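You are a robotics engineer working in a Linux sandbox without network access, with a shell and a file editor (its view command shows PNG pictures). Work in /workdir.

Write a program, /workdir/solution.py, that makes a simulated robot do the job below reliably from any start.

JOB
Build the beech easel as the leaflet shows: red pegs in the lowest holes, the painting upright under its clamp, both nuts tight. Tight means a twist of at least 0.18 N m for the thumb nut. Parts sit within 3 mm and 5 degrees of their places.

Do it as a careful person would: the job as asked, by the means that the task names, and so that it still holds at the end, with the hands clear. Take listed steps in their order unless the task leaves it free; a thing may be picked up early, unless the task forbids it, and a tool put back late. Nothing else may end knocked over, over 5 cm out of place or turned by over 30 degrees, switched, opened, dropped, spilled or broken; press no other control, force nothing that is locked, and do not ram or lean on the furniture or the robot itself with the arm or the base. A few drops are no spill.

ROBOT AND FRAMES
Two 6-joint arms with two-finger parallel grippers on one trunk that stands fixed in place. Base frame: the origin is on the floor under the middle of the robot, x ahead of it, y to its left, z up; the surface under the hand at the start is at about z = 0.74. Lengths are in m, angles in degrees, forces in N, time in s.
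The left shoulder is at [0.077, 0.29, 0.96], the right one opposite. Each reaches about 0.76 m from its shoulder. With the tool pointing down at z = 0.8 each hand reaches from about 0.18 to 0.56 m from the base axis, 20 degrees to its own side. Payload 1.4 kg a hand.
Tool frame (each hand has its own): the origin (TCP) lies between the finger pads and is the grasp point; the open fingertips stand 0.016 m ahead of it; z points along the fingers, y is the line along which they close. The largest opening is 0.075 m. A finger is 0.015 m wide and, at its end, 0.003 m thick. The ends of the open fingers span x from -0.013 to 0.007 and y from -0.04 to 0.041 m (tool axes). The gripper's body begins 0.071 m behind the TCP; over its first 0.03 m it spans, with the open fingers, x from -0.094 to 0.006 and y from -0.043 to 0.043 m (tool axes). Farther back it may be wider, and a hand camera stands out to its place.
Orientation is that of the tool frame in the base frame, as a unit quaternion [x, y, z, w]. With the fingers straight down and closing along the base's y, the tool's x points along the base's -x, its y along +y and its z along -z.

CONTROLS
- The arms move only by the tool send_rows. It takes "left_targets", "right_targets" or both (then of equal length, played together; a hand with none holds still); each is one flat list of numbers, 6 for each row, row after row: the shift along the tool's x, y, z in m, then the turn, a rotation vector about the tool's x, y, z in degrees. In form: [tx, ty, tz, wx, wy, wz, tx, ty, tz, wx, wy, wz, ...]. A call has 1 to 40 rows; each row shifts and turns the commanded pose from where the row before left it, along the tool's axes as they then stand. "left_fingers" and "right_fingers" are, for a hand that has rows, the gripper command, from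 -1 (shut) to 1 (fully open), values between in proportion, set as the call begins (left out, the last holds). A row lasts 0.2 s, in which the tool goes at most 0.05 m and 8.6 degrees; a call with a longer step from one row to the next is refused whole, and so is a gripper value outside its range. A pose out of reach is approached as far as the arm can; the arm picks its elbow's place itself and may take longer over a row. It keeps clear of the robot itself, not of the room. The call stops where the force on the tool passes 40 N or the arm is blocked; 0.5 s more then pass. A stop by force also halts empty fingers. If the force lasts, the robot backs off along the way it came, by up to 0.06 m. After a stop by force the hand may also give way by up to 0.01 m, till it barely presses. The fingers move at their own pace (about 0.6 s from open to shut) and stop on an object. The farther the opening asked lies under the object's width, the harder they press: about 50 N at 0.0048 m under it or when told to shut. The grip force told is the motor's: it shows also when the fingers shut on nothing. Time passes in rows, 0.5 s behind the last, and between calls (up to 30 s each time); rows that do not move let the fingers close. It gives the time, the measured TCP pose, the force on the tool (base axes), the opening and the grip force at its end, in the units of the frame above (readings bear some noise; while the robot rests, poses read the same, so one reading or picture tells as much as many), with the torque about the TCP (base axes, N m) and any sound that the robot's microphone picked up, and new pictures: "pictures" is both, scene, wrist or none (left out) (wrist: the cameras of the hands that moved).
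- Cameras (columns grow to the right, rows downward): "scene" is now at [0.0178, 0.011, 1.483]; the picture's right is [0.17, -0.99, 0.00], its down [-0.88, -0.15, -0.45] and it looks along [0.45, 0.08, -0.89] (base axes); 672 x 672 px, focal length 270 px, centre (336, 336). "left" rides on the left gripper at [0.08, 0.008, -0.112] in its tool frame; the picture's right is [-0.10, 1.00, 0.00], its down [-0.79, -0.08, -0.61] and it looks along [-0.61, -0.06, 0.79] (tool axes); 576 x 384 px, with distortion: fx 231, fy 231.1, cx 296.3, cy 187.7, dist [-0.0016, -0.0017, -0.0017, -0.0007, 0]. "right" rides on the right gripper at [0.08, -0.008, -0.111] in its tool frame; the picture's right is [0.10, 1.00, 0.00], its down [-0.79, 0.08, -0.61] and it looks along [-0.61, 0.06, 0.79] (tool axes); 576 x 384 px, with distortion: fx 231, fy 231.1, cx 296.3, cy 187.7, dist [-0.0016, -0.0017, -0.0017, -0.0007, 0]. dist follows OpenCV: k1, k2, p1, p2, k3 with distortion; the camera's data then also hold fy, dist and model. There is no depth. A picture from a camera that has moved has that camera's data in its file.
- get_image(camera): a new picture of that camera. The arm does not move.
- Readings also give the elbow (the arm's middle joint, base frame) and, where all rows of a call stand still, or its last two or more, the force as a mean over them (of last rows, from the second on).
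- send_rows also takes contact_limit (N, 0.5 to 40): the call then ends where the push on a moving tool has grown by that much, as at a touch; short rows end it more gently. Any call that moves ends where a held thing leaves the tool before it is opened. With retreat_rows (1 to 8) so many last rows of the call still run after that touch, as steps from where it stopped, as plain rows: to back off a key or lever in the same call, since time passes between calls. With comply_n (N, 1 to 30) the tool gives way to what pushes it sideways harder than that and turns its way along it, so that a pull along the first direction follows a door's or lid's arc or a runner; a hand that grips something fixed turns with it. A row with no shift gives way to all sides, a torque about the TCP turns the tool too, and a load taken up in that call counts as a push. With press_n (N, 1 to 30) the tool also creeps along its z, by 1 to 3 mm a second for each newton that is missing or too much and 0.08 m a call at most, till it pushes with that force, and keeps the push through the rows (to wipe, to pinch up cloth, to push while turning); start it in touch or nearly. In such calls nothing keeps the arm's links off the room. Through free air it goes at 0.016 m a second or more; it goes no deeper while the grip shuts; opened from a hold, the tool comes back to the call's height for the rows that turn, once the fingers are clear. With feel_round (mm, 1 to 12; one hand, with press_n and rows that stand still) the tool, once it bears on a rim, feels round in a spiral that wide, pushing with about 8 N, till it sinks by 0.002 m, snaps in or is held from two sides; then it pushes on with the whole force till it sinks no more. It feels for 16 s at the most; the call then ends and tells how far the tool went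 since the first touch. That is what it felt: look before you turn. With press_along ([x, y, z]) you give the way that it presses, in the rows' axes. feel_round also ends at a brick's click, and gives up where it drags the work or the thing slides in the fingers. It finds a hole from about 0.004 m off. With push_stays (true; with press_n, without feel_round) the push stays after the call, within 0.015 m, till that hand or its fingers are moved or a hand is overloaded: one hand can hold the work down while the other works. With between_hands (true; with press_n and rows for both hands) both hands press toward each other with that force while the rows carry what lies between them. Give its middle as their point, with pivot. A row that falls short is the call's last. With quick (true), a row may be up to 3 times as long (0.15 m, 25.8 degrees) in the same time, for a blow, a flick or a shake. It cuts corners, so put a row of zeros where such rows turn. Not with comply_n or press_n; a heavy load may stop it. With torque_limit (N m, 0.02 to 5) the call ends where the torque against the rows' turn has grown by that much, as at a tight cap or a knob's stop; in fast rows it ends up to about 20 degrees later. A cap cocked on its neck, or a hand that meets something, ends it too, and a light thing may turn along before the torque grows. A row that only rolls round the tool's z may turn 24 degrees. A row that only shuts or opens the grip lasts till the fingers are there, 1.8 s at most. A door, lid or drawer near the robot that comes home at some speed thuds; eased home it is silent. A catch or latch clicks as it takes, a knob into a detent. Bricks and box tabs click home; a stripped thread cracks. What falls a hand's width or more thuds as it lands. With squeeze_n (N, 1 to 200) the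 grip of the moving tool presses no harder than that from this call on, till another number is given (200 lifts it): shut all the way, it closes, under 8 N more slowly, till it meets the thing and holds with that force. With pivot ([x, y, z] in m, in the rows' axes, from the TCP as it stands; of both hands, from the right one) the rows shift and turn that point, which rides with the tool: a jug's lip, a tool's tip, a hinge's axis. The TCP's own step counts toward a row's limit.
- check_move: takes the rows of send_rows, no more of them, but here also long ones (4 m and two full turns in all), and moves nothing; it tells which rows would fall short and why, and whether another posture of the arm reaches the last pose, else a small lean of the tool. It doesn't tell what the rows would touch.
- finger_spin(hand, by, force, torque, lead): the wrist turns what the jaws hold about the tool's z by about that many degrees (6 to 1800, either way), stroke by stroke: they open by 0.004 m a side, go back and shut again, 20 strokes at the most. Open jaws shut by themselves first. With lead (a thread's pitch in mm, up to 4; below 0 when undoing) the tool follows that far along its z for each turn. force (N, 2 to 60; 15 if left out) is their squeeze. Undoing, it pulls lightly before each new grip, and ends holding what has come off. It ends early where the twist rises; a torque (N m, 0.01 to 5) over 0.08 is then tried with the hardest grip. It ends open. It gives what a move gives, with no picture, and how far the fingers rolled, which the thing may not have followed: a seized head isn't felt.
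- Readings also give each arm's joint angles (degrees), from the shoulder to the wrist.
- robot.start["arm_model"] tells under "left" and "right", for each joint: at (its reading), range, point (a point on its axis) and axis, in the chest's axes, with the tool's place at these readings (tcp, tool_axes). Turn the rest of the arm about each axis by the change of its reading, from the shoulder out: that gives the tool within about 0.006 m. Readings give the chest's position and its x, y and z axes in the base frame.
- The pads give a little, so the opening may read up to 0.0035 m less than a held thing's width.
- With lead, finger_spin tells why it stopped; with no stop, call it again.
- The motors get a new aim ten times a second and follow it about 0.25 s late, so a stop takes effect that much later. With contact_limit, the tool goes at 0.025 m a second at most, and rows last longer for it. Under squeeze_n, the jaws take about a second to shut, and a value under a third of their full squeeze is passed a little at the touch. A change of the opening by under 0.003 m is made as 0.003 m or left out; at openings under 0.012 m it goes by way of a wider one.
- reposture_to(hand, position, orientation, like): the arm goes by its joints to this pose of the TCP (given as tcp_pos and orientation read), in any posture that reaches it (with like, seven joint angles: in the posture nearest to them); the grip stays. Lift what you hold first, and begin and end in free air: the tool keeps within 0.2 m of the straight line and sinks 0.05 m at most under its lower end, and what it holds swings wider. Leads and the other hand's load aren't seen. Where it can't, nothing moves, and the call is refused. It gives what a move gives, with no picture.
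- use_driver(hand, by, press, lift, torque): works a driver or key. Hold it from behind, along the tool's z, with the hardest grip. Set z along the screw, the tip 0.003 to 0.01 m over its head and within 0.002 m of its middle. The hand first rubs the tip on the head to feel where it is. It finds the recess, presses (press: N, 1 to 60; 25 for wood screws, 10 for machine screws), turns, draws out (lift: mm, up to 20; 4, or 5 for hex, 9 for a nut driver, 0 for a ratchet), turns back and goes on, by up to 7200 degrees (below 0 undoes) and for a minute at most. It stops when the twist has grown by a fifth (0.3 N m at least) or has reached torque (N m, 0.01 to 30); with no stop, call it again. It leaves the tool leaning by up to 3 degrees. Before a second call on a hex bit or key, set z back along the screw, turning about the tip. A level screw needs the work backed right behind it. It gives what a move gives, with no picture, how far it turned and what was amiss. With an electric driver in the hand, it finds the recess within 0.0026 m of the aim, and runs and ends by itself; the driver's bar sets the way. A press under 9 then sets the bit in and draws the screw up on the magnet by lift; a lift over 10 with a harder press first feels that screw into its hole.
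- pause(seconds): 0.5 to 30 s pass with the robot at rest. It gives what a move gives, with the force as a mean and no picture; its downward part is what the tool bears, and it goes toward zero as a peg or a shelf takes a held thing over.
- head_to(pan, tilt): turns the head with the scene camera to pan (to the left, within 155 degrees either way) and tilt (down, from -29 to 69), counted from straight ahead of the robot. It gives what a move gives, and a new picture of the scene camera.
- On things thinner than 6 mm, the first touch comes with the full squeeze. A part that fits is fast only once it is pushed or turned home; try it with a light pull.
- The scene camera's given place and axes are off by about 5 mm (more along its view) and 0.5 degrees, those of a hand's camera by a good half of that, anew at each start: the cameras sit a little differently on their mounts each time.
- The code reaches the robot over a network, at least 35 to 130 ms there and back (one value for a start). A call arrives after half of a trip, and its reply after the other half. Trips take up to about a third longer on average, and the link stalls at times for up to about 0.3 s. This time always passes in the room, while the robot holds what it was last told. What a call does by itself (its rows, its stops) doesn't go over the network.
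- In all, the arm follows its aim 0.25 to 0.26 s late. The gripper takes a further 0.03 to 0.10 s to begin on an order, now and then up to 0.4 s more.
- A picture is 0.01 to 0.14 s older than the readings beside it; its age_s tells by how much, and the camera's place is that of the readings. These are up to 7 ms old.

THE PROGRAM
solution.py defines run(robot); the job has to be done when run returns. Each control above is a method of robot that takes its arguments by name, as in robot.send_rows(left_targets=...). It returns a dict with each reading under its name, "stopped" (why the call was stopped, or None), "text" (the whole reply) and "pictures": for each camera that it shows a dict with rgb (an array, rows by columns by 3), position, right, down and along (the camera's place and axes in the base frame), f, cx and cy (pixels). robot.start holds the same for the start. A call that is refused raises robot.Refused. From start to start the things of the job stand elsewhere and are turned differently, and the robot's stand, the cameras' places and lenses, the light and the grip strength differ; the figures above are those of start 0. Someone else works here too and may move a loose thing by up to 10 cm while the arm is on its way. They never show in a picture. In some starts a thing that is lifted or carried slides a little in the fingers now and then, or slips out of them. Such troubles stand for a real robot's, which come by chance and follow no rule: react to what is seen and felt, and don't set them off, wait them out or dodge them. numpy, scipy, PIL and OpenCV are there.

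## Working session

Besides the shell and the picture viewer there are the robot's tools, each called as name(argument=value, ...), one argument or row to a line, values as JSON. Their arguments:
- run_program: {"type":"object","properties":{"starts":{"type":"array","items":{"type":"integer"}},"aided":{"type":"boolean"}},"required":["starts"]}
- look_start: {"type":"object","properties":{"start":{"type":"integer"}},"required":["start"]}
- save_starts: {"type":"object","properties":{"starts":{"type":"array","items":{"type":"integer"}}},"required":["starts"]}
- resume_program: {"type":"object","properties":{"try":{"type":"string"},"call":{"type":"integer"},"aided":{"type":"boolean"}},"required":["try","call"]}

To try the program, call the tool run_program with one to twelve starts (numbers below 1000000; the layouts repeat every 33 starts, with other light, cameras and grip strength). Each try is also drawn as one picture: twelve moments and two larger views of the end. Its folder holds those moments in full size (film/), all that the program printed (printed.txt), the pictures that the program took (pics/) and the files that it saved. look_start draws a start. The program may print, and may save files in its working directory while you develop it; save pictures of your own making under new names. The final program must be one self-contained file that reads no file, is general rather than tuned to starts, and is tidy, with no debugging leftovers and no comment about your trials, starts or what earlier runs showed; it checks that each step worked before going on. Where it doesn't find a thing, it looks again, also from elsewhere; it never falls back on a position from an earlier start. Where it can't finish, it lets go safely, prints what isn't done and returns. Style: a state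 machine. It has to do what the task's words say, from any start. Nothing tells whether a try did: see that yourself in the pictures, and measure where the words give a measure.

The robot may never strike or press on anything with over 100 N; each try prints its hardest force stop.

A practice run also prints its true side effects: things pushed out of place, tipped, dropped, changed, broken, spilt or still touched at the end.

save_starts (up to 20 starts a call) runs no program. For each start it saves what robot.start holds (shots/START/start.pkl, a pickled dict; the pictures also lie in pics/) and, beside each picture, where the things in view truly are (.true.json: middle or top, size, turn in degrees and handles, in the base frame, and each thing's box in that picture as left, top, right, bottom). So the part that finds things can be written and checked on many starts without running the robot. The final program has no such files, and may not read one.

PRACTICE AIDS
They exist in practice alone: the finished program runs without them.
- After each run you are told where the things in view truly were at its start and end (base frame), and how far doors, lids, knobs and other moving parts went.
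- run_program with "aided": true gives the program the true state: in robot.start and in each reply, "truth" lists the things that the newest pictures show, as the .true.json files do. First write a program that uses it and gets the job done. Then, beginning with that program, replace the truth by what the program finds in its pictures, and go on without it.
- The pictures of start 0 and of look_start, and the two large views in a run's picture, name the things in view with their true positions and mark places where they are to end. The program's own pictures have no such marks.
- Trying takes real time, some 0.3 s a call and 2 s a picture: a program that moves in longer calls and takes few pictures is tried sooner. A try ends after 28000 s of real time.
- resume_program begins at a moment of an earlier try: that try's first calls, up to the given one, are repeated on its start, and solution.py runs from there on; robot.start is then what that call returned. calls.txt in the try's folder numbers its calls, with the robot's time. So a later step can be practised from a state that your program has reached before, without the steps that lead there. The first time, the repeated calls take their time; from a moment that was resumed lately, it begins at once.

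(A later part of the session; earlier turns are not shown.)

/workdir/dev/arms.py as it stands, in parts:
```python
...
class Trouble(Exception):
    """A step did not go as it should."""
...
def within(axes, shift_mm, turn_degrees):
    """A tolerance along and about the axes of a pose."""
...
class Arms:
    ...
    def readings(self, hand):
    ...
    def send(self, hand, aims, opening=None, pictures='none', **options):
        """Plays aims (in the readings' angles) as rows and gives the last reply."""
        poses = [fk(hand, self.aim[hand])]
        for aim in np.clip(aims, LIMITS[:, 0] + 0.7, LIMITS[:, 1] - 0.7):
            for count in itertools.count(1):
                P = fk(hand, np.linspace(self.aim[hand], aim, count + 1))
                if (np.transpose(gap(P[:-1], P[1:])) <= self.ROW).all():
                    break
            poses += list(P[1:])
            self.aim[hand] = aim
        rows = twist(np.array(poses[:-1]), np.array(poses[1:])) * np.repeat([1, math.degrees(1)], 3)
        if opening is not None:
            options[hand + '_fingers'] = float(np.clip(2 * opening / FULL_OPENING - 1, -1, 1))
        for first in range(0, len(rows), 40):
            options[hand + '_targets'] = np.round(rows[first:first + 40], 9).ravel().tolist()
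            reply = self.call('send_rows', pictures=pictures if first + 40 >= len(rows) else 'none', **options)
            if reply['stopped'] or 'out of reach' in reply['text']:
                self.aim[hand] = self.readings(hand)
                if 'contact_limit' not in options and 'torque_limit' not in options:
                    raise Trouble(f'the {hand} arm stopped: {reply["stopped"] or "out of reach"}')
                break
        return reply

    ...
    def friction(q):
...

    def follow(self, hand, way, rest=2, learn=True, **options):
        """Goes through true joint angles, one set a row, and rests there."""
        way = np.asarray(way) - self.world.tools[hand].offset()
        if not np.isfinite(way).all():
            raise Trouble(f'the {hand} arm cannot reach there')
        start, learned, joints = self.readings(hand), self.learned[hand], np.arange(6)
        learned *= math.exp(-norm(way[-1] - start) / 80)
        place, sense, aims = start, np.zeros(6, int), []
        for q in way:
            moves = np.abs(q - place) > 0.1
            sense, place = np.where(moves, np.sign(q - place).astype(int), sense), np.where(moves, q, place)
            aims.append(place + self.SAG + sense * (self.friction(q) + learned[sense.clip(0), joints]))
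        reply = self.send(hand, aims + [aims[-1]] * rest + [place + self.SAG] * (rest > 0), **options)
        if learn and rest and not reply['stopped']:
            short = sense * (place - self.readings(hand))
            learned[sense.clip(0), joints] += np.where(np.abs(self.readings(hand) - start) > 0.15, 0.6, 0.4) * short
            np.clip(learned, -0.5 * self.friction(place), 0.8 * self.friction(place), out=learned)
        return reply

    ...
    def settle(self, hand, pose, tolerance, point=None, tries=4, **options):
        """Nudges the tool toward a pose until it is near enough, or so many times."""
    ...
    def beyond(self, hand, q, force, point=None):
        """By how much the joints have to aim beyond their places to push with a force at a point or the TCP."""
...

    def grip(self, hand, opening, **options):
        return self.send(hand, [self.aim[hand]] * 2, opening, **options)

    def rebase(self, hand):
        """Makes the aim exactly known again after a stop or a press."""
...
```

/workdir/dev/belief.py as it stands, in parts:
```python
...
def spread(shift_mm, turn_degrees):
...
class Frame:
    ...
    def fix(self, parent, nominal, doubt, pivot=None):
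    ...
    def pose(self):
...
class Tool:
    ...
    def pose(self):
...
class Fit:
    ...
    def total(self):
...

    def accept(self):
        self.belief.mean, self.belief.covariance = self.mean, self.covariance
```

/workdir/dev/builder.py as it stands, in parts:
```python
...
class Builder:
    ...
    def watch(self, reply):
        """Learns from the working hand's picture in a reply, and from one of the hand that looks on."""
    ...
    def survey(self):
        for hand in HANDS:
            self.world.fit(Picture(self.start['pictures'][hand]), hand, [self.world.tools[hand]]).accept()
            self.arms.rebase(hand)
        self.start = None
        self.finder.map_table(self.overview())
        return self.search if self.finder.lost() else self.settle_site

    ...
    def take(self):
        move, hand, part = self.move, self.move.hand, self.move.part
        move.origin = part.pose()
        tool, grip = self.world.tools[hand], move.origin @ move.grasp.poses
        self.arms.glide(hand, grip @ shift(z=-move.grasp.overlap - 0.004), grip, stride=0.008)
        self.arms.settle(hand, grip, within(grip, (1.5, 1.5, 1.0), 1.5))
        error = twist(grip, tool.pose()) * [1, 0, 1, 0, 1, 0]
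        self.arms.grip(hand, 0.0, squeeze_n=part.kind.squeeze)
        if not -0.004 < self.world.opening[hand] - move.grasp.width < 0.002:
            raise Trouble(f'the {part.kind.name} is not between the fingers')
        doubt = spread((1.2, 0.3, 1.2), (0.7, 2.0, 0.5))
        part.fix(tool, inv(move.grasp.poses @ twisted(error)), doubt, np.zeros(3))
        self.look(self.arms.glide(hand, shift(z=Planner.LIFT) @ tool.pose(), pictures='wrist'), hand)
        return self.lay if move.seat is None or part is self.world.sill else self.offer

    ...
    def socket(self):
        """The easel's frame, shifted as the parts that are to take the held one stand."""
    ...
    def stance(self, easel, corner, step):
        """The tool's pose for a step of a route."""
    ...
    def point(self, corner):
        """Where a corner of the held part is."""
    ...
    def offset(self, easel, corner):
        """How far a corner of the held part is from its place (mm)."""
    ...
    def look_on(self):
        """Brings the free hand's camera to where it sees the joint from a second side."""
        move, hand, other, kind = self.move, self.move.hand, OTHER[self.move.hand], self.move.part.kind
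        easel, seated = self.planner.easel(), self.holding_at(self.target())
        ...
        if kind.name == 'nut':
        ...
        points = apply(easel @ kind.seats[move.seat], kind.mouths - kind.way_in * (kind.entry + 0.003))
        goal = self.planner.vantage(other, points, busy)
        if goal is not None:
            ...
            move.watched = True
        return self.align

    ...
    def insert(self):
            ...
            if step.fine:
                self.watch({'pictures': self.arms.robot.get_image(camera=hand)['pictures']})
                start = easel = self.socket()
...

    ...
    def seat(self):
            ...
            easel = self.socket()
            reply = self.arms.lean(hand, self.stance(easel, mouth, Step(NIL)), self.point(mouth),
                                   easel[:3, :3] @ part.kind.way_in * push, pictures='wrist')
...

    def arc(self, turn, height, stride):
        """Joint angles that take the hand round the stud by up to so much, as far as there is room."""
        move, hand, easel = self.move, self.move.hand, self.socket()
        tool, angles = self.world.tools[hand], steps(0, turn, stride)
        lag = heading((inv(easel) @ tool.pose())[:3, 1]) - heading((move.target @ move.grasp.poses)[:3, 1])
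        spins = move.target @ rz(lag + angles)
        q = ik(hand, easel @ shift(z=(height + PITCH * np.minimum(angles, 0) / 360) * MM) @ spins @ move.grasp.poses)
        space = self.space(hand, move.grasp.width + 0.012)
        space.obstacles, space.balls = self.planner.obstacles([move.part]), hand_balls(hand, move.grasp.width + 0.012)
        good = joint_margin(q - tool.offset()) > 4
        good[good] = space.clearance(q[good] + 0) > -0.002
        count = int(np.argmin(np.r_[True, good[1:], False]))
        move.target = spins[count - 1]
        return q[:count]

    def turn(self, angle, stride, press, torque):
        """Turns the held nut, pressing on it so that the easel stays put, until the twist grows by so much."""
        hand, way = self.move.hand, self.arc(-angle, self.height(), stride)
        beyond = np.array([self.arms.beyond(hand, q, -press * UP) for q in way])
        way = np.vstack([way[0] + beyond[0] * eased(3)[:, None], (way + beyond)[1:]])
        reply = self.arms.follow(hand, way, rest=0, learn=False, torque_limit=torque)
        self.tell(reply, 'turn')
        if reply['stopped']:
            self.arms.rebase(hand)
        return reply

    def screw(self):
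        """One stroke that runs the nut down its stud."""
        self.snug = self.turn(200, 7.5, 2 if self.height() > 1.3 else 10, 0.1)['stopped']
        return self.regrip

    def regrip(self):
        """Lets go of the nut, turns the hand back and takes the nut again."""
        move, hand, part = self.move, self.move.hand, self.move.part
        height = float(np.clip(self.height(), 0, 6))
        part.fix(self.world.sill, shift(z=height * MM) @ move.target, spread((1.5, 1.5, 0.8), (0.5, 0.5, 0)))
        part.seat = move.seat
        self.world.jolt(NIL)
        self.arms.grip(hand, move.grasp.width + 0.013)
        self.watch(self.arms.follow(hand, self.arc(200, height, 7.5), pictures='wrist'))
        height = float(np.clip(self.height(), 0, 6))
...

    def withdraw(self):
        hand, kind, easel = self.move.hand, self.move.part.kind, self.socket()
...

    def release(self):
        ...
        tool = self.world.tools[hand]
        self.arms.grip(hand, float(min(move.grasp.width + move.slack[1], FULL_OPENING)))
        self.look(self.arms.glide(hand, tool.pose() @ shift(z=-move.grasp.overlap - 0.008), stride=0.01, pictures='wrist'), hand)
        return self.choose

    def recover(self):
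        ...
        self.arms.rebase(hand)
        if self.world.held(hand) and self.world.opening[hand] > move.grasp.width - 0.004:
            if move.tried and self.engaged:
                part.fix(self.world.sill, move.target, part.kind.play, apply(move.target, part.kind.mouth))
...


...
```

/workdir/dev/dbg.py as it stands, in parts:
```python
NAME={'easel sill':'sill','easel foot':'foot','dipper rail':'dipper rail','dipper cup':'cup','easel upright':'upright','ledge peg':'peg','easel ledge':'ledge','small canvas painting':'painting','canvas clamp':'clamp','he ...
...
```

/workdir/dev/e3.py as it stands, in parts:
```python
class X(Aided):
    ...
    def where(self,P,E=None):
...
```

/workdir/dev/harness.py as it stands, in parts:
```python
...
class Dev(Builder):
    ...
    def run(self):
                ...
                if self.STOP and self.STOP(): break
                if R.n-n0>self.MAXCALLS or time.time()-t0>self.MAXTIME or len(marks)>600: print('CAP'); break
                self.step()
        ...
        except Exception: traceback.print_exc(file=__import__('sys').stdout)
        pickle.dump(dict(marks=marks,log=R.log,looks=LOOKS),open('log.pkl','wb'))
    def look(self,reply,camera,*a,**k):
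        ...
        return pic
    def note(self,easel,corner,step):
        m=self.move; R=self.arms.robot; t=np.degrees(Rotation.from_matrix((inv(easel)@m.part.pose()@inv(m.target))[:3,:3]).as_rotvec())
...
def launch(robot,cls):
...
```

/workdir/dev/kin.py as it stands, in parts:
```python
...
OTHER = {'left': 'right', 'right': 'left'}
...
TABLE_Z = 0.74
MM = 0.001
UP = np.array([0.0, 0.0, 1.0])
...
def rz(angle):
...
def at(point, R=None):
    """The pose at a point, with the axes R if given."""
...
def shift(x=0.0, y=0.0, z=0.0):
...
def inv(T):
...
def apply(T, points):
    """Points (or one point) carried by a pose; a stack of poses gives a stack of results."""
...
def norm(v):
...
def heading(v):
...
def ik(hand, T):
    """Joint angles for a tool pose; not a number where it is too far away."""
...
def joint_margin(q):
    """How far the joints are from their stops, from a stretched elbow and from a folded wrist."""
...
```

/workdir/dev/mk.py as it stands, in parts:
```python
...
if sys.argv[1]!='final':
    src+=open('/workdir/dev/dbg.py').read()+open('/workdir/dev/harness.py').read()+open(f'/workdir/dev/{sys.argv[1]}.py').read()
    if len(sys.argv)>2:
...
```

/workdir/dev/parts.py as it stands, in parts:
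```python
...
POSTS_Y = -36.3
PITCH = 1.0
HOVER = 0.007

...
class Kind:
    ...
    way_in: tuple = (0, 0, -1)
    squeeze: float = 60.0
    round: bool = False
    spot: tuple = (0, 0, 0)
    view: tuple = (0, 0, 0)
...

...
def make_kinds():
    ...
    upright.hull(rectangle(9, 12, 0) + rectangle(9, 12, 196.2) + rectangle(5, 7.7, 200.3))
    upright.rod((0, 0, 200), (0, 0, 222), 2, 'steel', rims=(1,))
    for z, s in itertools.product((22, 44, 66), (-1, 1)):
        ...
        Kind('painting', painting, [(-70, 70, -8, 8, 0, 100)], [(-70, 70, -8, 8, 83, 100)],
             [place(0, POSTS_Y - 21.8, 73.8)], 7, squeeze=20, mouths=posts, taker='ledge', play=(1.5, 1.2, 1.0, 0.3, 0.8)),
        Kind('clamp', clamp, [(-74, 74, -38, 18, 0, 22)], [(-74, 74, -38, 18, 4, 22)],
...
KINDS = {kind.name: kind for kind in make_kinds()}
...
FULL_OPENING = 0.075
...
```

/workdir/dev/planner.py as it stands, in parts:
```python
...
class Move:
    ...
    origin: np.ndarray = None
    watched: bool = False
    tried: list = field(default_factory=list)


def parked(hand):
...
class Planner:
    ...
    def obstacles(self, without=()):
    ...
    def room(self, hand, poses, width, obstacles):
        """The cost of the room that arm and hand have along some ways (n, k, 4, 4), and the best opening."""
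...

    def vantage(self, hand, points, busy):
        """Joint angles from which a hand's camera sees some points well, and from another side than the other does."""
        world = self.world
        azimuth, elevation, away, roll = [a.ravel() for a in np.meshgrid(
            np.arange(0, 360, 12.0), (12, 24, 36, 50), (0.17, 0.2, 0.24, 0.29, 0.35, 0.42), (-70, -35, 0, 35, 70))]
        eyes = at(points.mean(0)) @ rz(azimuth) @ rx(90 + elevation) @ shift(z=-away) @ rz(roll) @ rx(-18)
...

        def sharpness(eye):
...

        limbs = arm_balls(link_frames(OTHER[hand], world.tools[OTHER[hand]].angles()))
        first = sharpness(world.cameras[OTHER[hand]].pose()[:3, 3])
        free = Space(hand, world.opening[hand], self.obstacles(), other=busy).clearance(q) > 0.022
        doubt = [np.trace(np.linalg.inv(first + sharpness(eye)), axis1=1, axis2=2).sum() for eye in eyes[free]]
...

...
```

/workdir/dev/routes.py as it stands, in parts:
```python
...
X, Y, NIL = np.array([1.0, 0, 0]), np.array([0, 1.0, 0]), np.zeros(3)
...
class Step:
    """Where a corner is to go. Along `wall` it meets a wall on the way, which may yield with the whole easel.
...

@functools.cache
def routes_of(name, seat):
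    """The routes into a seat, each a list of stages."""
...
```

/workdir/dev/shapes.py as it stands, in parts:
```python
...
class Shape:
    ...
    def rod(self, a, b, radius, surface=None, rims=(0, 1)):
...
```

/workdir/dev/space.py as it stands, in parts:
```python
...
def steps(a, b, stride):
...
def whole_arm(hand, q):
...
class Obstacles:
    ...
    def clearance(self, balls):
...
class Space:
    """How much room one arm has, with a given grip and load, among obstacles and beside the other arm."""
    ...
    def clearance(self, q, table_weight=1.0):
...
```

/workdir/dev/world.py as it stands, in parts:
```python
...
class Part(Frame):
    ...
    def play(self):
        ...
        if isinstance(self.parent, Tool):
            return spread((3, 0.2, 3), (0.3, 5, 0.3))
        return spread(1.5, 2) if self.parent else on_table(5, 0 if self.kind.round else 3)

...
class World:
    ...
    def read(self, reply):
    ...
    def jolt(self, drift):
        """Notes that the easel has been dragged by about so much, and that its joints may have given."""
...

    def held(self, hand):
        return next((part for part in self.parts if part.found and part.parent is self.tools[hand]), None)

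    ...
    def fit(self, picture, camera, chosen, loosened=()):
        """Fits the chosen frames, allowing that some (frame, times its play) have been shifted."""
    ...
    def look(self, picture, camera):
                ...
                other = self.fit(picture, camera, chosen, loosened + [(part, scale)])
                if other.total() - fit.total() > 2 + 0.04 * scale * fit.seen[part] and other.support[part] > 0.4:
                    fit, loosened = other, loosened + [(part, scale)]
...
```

View /tmp/a.png

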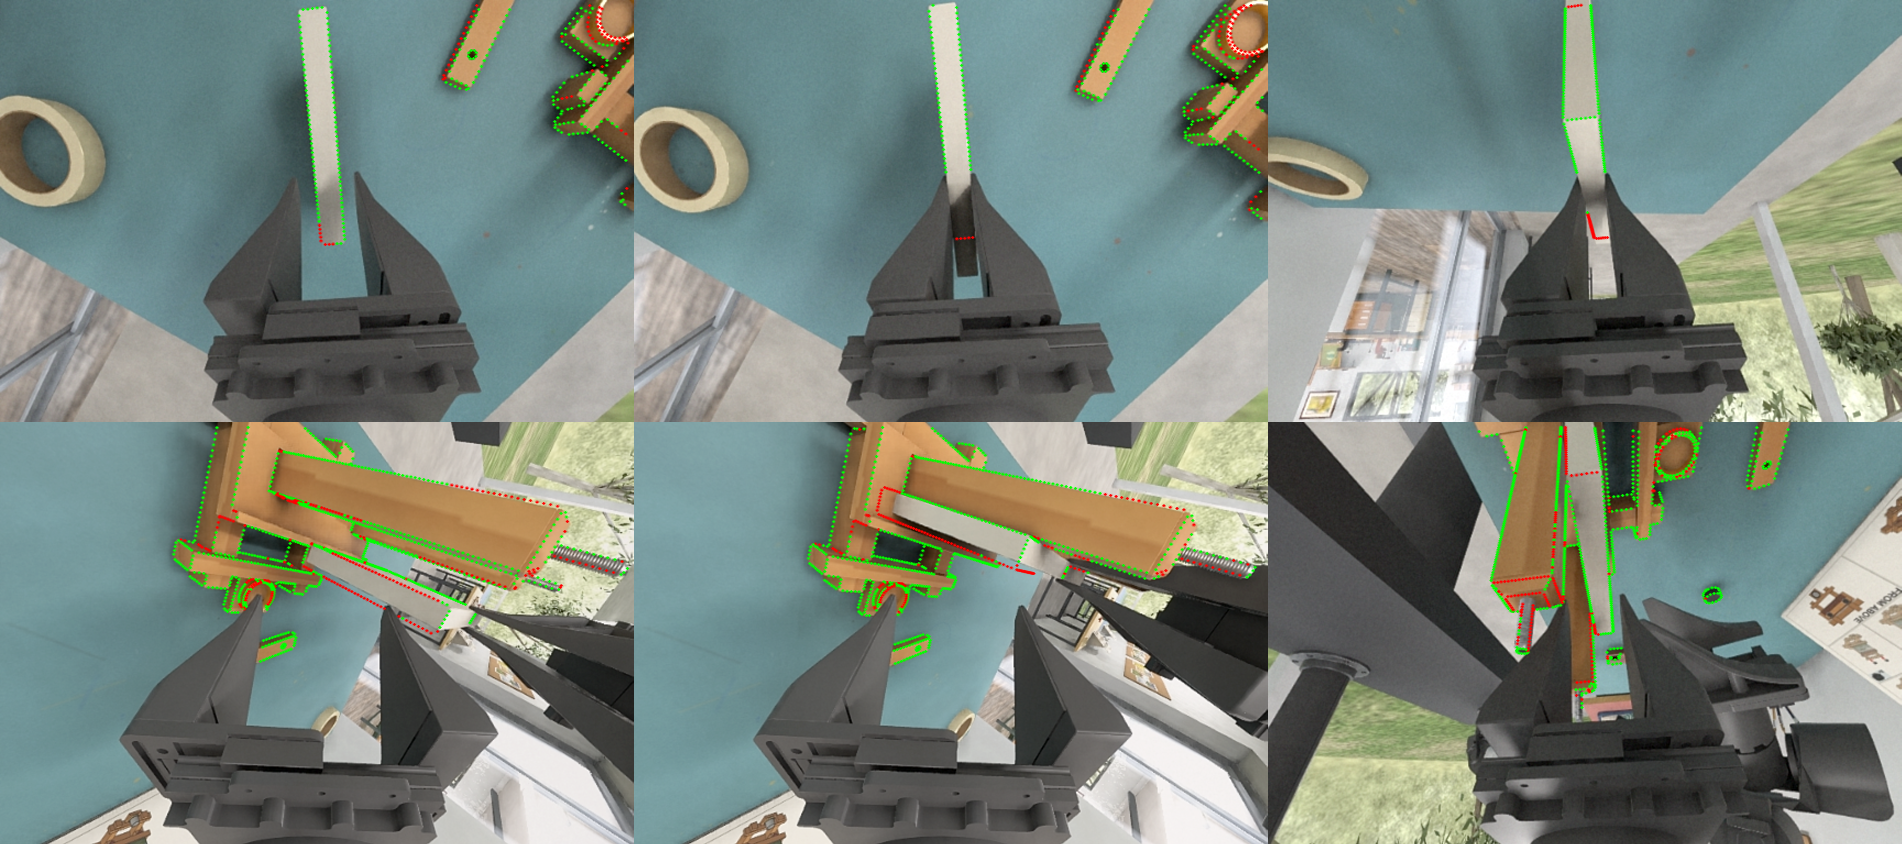

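```bash
cd /workdir/dev; python3 - <<'EOF'
def edit(p,*pairs):
    s=open(p).read()
    for a,b in pairs:
        assert s.count(a)==1,(p,a,s.count(a))
        s=s.replace(a,b)
    open(p,'w').write(s)
edit('parts.py',
("upright.rod((0, 0, 200), (0, 0, 222), 2, 'steel', rims=(1,))","upright.rod((0, 0, 200), (0, 0, 222), 2.8, 'steel', rims=(1,))"),
("    squeeze: float = 60.0\n","    squeeze: float = 60.0\n    give: float = 0.3\n"),
("7, squeeze=20, mouths","7, squeeze=20, give=1.2, mouths"))
edit('arms.py',
('''    def follow(self, hand, way, rest=2, learn=True, **options):
        """Goes through true joint angles, one set a row, and rests there."""
        way = np.asarray(way) - self.world.tools[hand].offset()
        if not np.isfinite(way).all():
            raise Trouble(f'the {hand} arm cannot reach there')
        start, learned, joints = self.readings(hand), self.learned[hand], np.arange(6)
        learned *= math.exp(-norm(way[-1] - start) / 80)
        place, sense, aims = start, np.zeros(6, int), []
        for q in way:
            moves = np.abs(q - place) > 0.1
            sense, place = np.where(moves, np.sign(q - place).astype(int), sense), np.where(moves, q, place)
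            aims.append(place + self.SAG + sense * (self.friction(q) + learned[sense.clip(0), joints]))
''','''    def lead(self, hand, way):
        """The aims that take the joints through true angles; where they end, and which way each moved last."""
        way = np.asarray(way) - self.world.tools[hand].offset()
        if not np.isfinite(way).all():
            raise Trouble(f'the {hand} arm cannot reach there')
        place, sense, aims = self.readings(hand), np.zeros(6, int), []
        self.learned[hand] *= math.exp(-norm(way[-1] - place) / 80)
        for q in way:
            moves = np.abs(q - place) > 0.1
            sense, place = np.where(moves, np.sign(q - place).astype(int), sense), np.where(moves, q, place)
            aims.append(place + self.SAG + sense * (self.friction(q) + self.learned[hand][sense.clip(0), range(6)]))
        return aims, place, sense

    def follow(self, hand, way, rest=2, learn=True, **options):
        """Goes through true joint angles, one set a row, and rests there."""
        start, learned, (aims, place, sense) = self.readings(hand), self.learned[hand], self.lead(hand, way)
'''),
("learned[sense.clip(0), joints] +=","learned[sense.clip(0), range(6)] +="),
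('''                if 'contact_limit' not in options and 'torque_limit' not in options:
                    raise Trouble(f'the {hand} arm stopped: {reply["stopped"] or "out of reach"}')
                break
''','''                raise Trouble(f'the {hand} arm stopped: {reply["stopped"] or "out of reach"}')
'''),
("if learn and rest and not reply['stopped']:","if learn:"),
("[place + self.SAG] * (rest > 0)","[place + self.SAG]"),
('''    def grip(self, hand''','''    def relax(self, hand, **options):
        """Stops pushing: the aim comes back to where the joints are."""
        return self.send(hand, np.linspace(self.aim[hand], self.readings(hand) + self.SAG, 4)[1:], **options)

    def grip(self, hand'''))
edit('world.py',
("            return spread((3, 0.2, 3), (0.3, 5, 0.3))","            return spread((3, self.kind.give, 3), (self.kind.give, 5, self.kind.give))"),
("if other.total() - fit.total() > 2 + 0.04 * scale * fit.seen[part] and other.support[part] > 0.4:",
 "gain = other.total() - fit.total() - 0.5 * max(other.surprise() - fit.surprise(), 0)\n                if gain > 2 + 0.04 * scale * fit.seen[part] and other.support[part] > 0.4:"))
edit('belief.py',
('''    def accept(self):''','''    def surprise(self):
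        return float(self.step @ self.step)

    def accept(self):'''))
edit('planner.py',
("def vantage(self, hand, points, busy):","def vantage(self, hand, points, busy, blind):"),
('''and from another side than the other does."""''','''and from another side than the other does.

        Along `blind`, if that is a direction, the other camera tells nothing.
        """'''),
("        first = sharpness(world.cameras[OTHER[hand]].pose()[:3, 3])\n",
 "        sighted = np.eye(3) - 0.95 * np.outer(blind, blind)\n        first = sighted @ sharpness(world.cameras[OTHER[hand]].pose()[:3, 3]) @ sighted\n"))
edit('routes.py',
('''@functools.cache
def routes_of''','''HOME = {'painting': Step((0, 3.8, 0), 2 * X), 'clamp': Step((0, -1.5, 0))}


@functools.cache
def routes_of'''))
s=open('builder.py').read()
a=s.index('    def arc(self'); b=s.index('    def withdraw(self):')
s=s[:a]+'''    def arc(self, turn, height, stride):
        """Joint angles that take the hand round the stud by up to so much, as far as there is room."""
        move, hand, easel = self.move, self.move.hand, self.socket()
        tool, angles = self.world.tools[hand], steps(0, turn, stride)
        lag = heading((inv(easel) @ tool.pose())[:3, 1]) - heading((move.target @ move.grasp.poses)[:3, 1])
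        move.target = move.target @ rz(lag)
        heights = shift(z=(height + PITCH * np.minimum(angles, 0) / 360) * MM)
        q = ik(hand, easel @ heights @ move.target @ rz(angles) @ move.grasp.poses)
        other = whole_arm(OTHER[hand], self.world.tools[OTHER[hand]].angles())
        good = joint_margin(q - tool.offset()) > 4
        if good.any():
            good[good] = Space(hand, 0.04, self.planner.obstacles([move.part]), other=other).clearance(q[good]) > -0.002
        count = int(np.argmin(np.r_[True, good[1:], False]))
        move.target = move.target @ rz(angles[count - 1])
        return q[:count], abs(angles[count - 1])

    def nearly_down(self):
        return min(self.height(), THREAD - PITCH * self.move.turned / 360) < 0.75

    def screw(self):
        """One stroke. Near the thread's end it goes in short steps and presses, so that the easel does not turn along."""
        move, hand, late = self.move, self.move.hand, self.nearly_down()
        self.arms.grip(hand, 0.0, squeeze_n=60 if late else 12)
        if self.world.opening[hand] < move.grasp.width - 0.004:
            raise Trouble('the nut is not on its stud')
        way, angle = self.arc(-200, self.height(), 4 if late else 7.5)
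        way, move.turned = np.vstack([way[:1], way[:1], way]), move.turned + angle
        aims = np.array(self.arms.lead(hand, way)[0])
        push = np.array([self.arms.beyond(hand, q, -UP * min(k + 1, 3) / 3) for k, q in enumerate(way)])
        for rows in np.array_split(np.arange(len(way)), len(way) // 3 if late else 1):
            reply = self.arms.send(hand, aims[rows] + push[rows] * (14 + 4 * move.loaded if late else 3))
            twist_felt = reply[hand + '_wrist_torque'][2]
            move.loaded = move.loaded + 1 if twist_felt > 0.18 else 0
            self.tell(reply, late)
            if twist_felt > TIGHT or move.loaded > 3:
                return self.tight
        if move.turned > 3600 or angle < 20:
            raise Trouble('the nut does not run down')
        return self.regrip

    def tell(self, reply, late):
        pass

    def regrip(self):
        """Lets go of the nut and turns the hand back for the next stroke."""
        move, hand, part = self.move, self.move.hand, self.move.part
        tool, height = self.world.tools[hand], float(np.clip(self.height(), 0, 6))
        self.arms.relax(hand)
        part.fix(self.world.sill, shift(z=height * MM) @ move.target, spread((1.5, 1.5, 0.8), (0.5, 0.5, 0)))
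        part.seat = move.seat
        self.world.jolt(NIL)
        self.arms.grip(hand, move.grasp.width + 0.013)
        self.watch(self.arms.follow(hand, self.arc(200, height, 7.5)[0], pictures='wrist'))
        seated = self.socket() @ shift(z=float(np.clip(self.height(), 0, 6)) * MM) @ move.target
        self.arms.settle(hand, seated @ move.grasp.poses, within(seated, 1.2, 1.5), tries=2)
        part.fix(tool, inv(tool.pose()) @ seated, spread((1, 0.3, 0.7), (0.5, 0.5, 0)))
        part.seat = None
        return self.screw

    def tight(self):
        move, part = self.move, self.move.part
        height = self.height()
        self.arms.relax(move.hand)
        self.world.swivel(self.point(NIL), 6)
        part.fix(self.world.sill, move.target, part.kind.play)
        part.seat = move.seat
        if height > 1.5:
            raise Trouble('the nut jams on its stud')
        return self.release

'''+s[b:]
open('builder.py','w').write(s)
edit('builder.py',
("doubt = spread((1.2, 0.3, 1.2), (0.7, 2.0, 0.5))","doubt = spread((1.2, part.kind.give, 1.2), (2.2 * part.kind.give, 2.0, 1.5 * part.kind.give))"),
("if not -0.004 < self.world.opening[hand] - move.grasp.width < 0.002:","if not -0.005 < self.world.opening[hand] - move.grasp.width < 0.002:"),
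("self.world.opening[hand] > move.grasp.width - 0.004:\n            if move.tried","self.world.opening[hand] > move.grasp.width - 0.005:\n            if move.tried"),
("goal = self.planner.vantage(other, points, busy)","goal = self.planner.vantage(other, points, busy, easel[:3, 0] * (kind.name == 'painting'))"),
("self.watch({'pictures': self.arms.robot.get_image(camera=hand)['pictures']})","self.watch(self.arms.robot.get_image(camera=hand))"),
("self.stance(easel, mouth, Step(NIL)), self.point(mouth),","self.stance(easel, mouth, HOME.get(part.kind.name, Step(NIL))), self.point(mouth),"),
("self.arms.rebase(hand)\n        if self.world.held(hand) and","self.arms.rebase(hand)\n        if self.world.held(hand) and"),
("        self.arms.grip(hand, float(min(move.grasp.width + move.slack[1], FULL_OPENING)))\n","        self.arms.relax(hand)\n        self.arms.grip(hand, float(min(move.grasp.width + move.slack[1], FULL_OPENING)))\n"))
edit('planner.py',("    watched: bool = False\n","    watched: bool = False\n    turned: float = 0.0\n    loaded: int = 0\n"))
edit('parts.py',("PITCH = 1.0\n","PITCH, THREAD = 1.0, 5.6\nTIGHT = 0.32\n"))
edit('world.py',('''    def held(self, hand):''','''    def swivel(self, point, degrees):
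        """Notes that the easel may have turned by about so much round an upright axis through a point."""
        turn = np.zeros(len(self.belief.mean))
        turn[self.sill.slots] = np.r_[np.cross(UP, self.sill.pose()[:3, 3] - point), UP] * math.radians(degrees)
        self.belief.covariance = self.belief.covariance + np.outer(turn, turn)
        self.jolt(np.zeros(3))

    def held(self, hand):'''))
s=open('harness.py').read()
s=s.replace('''    def note(self,easel''','''    def tell(self,r,late):
        h=self.move.hand; t=r[h+'_wrist_torque'][2]
        if not late or t>0.12: print('   turn #%d h=%.1f turned %.0f late %d T %.2f F %s'%(self.arms.robot.n,self.height(),self.move.turned,late,t,r[h+'_wrist_force']))
    def verdict(self):
        R=self.arms.robot; T=R.get_image(camera='scene').get('truth')
        if not T: return
        S=[t for t in T if t['name']=='easel sill']
        if not S or self.world.sill.seat is None: return
        yaw=S[0]['yaw']; yaw+=180*(math.cos(math.radians(yaw-heading(self.world.sill.pose()[:3,0])))<0)
        E=at(np.array(S[0]['centre'])*[1,1,0]+UP*TABLE_Z)@rz(yaw); out=[]
        for t in T:
            k=KINDS.get(NAME.get(t['name']))
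            if k is None or k.name=='sill': continue
            d=min((apply(inv(E),t['centre'])-apply(s,k.shape.middle) for s in k.seats),key=norm)*1000
            if norm(d)<40: out.append('%s %s%s'%(k.name[:4],','.join('%.0f'%v for v in d).replace('-0','0'),' t%d'%t['tilt'] if 1<t.get('tilt',0)<40 else ''))
        print('VERDICT',' | '.join(out))
    def note(self,easel''')
s=s.replace("        pickle.dump(dict(marks=marks","        try: self.verdict()\n        except Exception: traceback.print_exc(file=__import__('sys').stdout)\n        pickle.dump(dict(marks=marks")
open('harness.py','w').write(s)
EOF
cat > e1.py <<'EOF'
class E(Dev):
    TROUBLES=2; MAXTIME=3300; MAXCALLS=1400
def run(robot): launch(robot,E)
EOF
sed -i 's/len(marks)>600/len(marks)>900/' harness.py
cd ..; python3 dev/mk.py e1; python3 -c "import solution"; cat dev/t_find.py | head -50; cat dev/lib.py; grep -n "sill.fix\|part.lay(level" dev/builder.py
```

```text
import os; os.environ['MODS']='head kin shapes parts eye belief space world finder dbg'
from lib import *
import pickle,time,sys
from crop import sheet
def unpack(p):
    p=dict(p); p['rgb']=cv2.imdecode(p['rgb'],1); return p
def errors(w,truth):
    out=[]
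    for p in w.parts:
        c=[T for k,T in true_poses(truth) if k is p.kind]
        if not p.found: out.append('%s LOST'%p.kind.name); continue
        if not c: continue
        T=min(c,key=lambda T:norm(apply(T,p.kind.shape.middle)-p.middle()))
        d=norm(apply(T,p.kind.shape.middle)-p.middle())*1000; a=gap(T@p.kind.spins,p.pose())[1].min()
        out.append('%s %.2f%s'%(p.kind.name[:4],p.quality,'' if d<25 and a<8 else ' BAD(%.0f,%.0f)'%(d,a)))
    return ' '.join(out)
def survey(s):
    L=pickle.load(open(f'/workdir/runs/029_start{s}/survey.pkl','rb'))
    st=dict(L[0][1]); st['pictures']={c:unpack(p) for c,_,p in L[:3]}
    w=World(st); F=Finder(w)
    for h in HANDS: w.fit(Picture(st['pictures'][h]),h,[w.tools[h]]).accept()
    cam,r,p=L[3]; w.read(r); P=Picture(unpack(p)); w.aim_head(P)
    F.find(P,cam,False)
    if not all(p.found for p in w.parts): F.find(P,cam,False)
    sup=w.look(P,cam); F.map_table(P)
    return w,F,L,P,sup
if __name__=='__main__':
  T=[]
  for s in (1,2,6,9,11,19,21,32):
    t=time.time(); w,F,L,P,sup=survey(s)
    print(s,'%.1fs'%(time.time()-t),errors(w,L[3][1]['truth']),'| sup',np.round(np.percentile(list(sup.values()),[0,50]),2),len(w.furniture.boxes))
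    if 0: print('    false',sorted([(round(float(q),2),k.name,T[:2,3].round(2).tolist()) for _,q,k,T in F.options if min(norm(apply(T,k.shape.middle)-p.middle())-p.kind.shape.radius for p in w.parts if p.found)>0.01])[::-1][:3])
    if 'w' in sys.argv:
      for cam,r,p in L[4:]:
        w.read(r); Q=Picture(unpack(p)); sup=w.look(Q,cam); v=F.view(Q,cam,w.parts)
        print('   ',cam,' '.join('%s %.2f/%.2f'%(p.kind.name[:4],q,sup.get(p,-1)) for p in w.parts if p.found for _,q,i in [v.rate(p.kind,p.pose())] if i>0.55 and (q<0.85 or sup.get(p,1)<0.5)),end='')
        if not all(p.found for p in w.parts):
            t=time.time(); lost=[p for p in w.parts if not p.found]; F.find(Q,cam,True); print(" found",[(p.kind.name,round(float(p.quality),2)) for p in lost if p.found],end="")
        print()
      print('   ->',[x for x in errors(w,L[3][1]['truth']).split() if 'BAD' in x or 'LOST' in x])
    im=cv2.remap(P.rgb,*P.project(apply(inv(w.cameras['scene'].pose()),MAP)).astype(np.float32).transpose(2,0,1),cv2.INTER_LINEAR).astype(np.uint8)[:,:,::-1].copy()
    im[np.abs(w.table)<0.003]=(0,0,255)
    for into,half,*_ in w.furniture.boxes:
        c=inv(into)[:2,3]; a,b=[tuple(((c+k*half[:2]-MAP[0,0,:2])/CELL).astype(int)[::-1].tolist()) for k in (-1,1)]; cv2.rectangle(im,a,b,(255,0,255),1)
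    T.append(im[::-1,::-1])
  sheet(T[:6],2)
import os
os.environ['OPENBLAS_NUM_THREADS']='1'
import os
for _f in os.environ.get('MODS','head kin shapes eye').split():
    exec(compile(open(f'/workdir/dev/{_f}.py').read(),f'/workdir/dev/{_f}.py','exec'))
np.set_printoptions(precision=3,suppress=True,linewidth=170)
172:            part.lay(level, on_table(1.5, 1.5))
174:            part.lay(level @ inv(move.target), on_table(1.5, 1.5))
```

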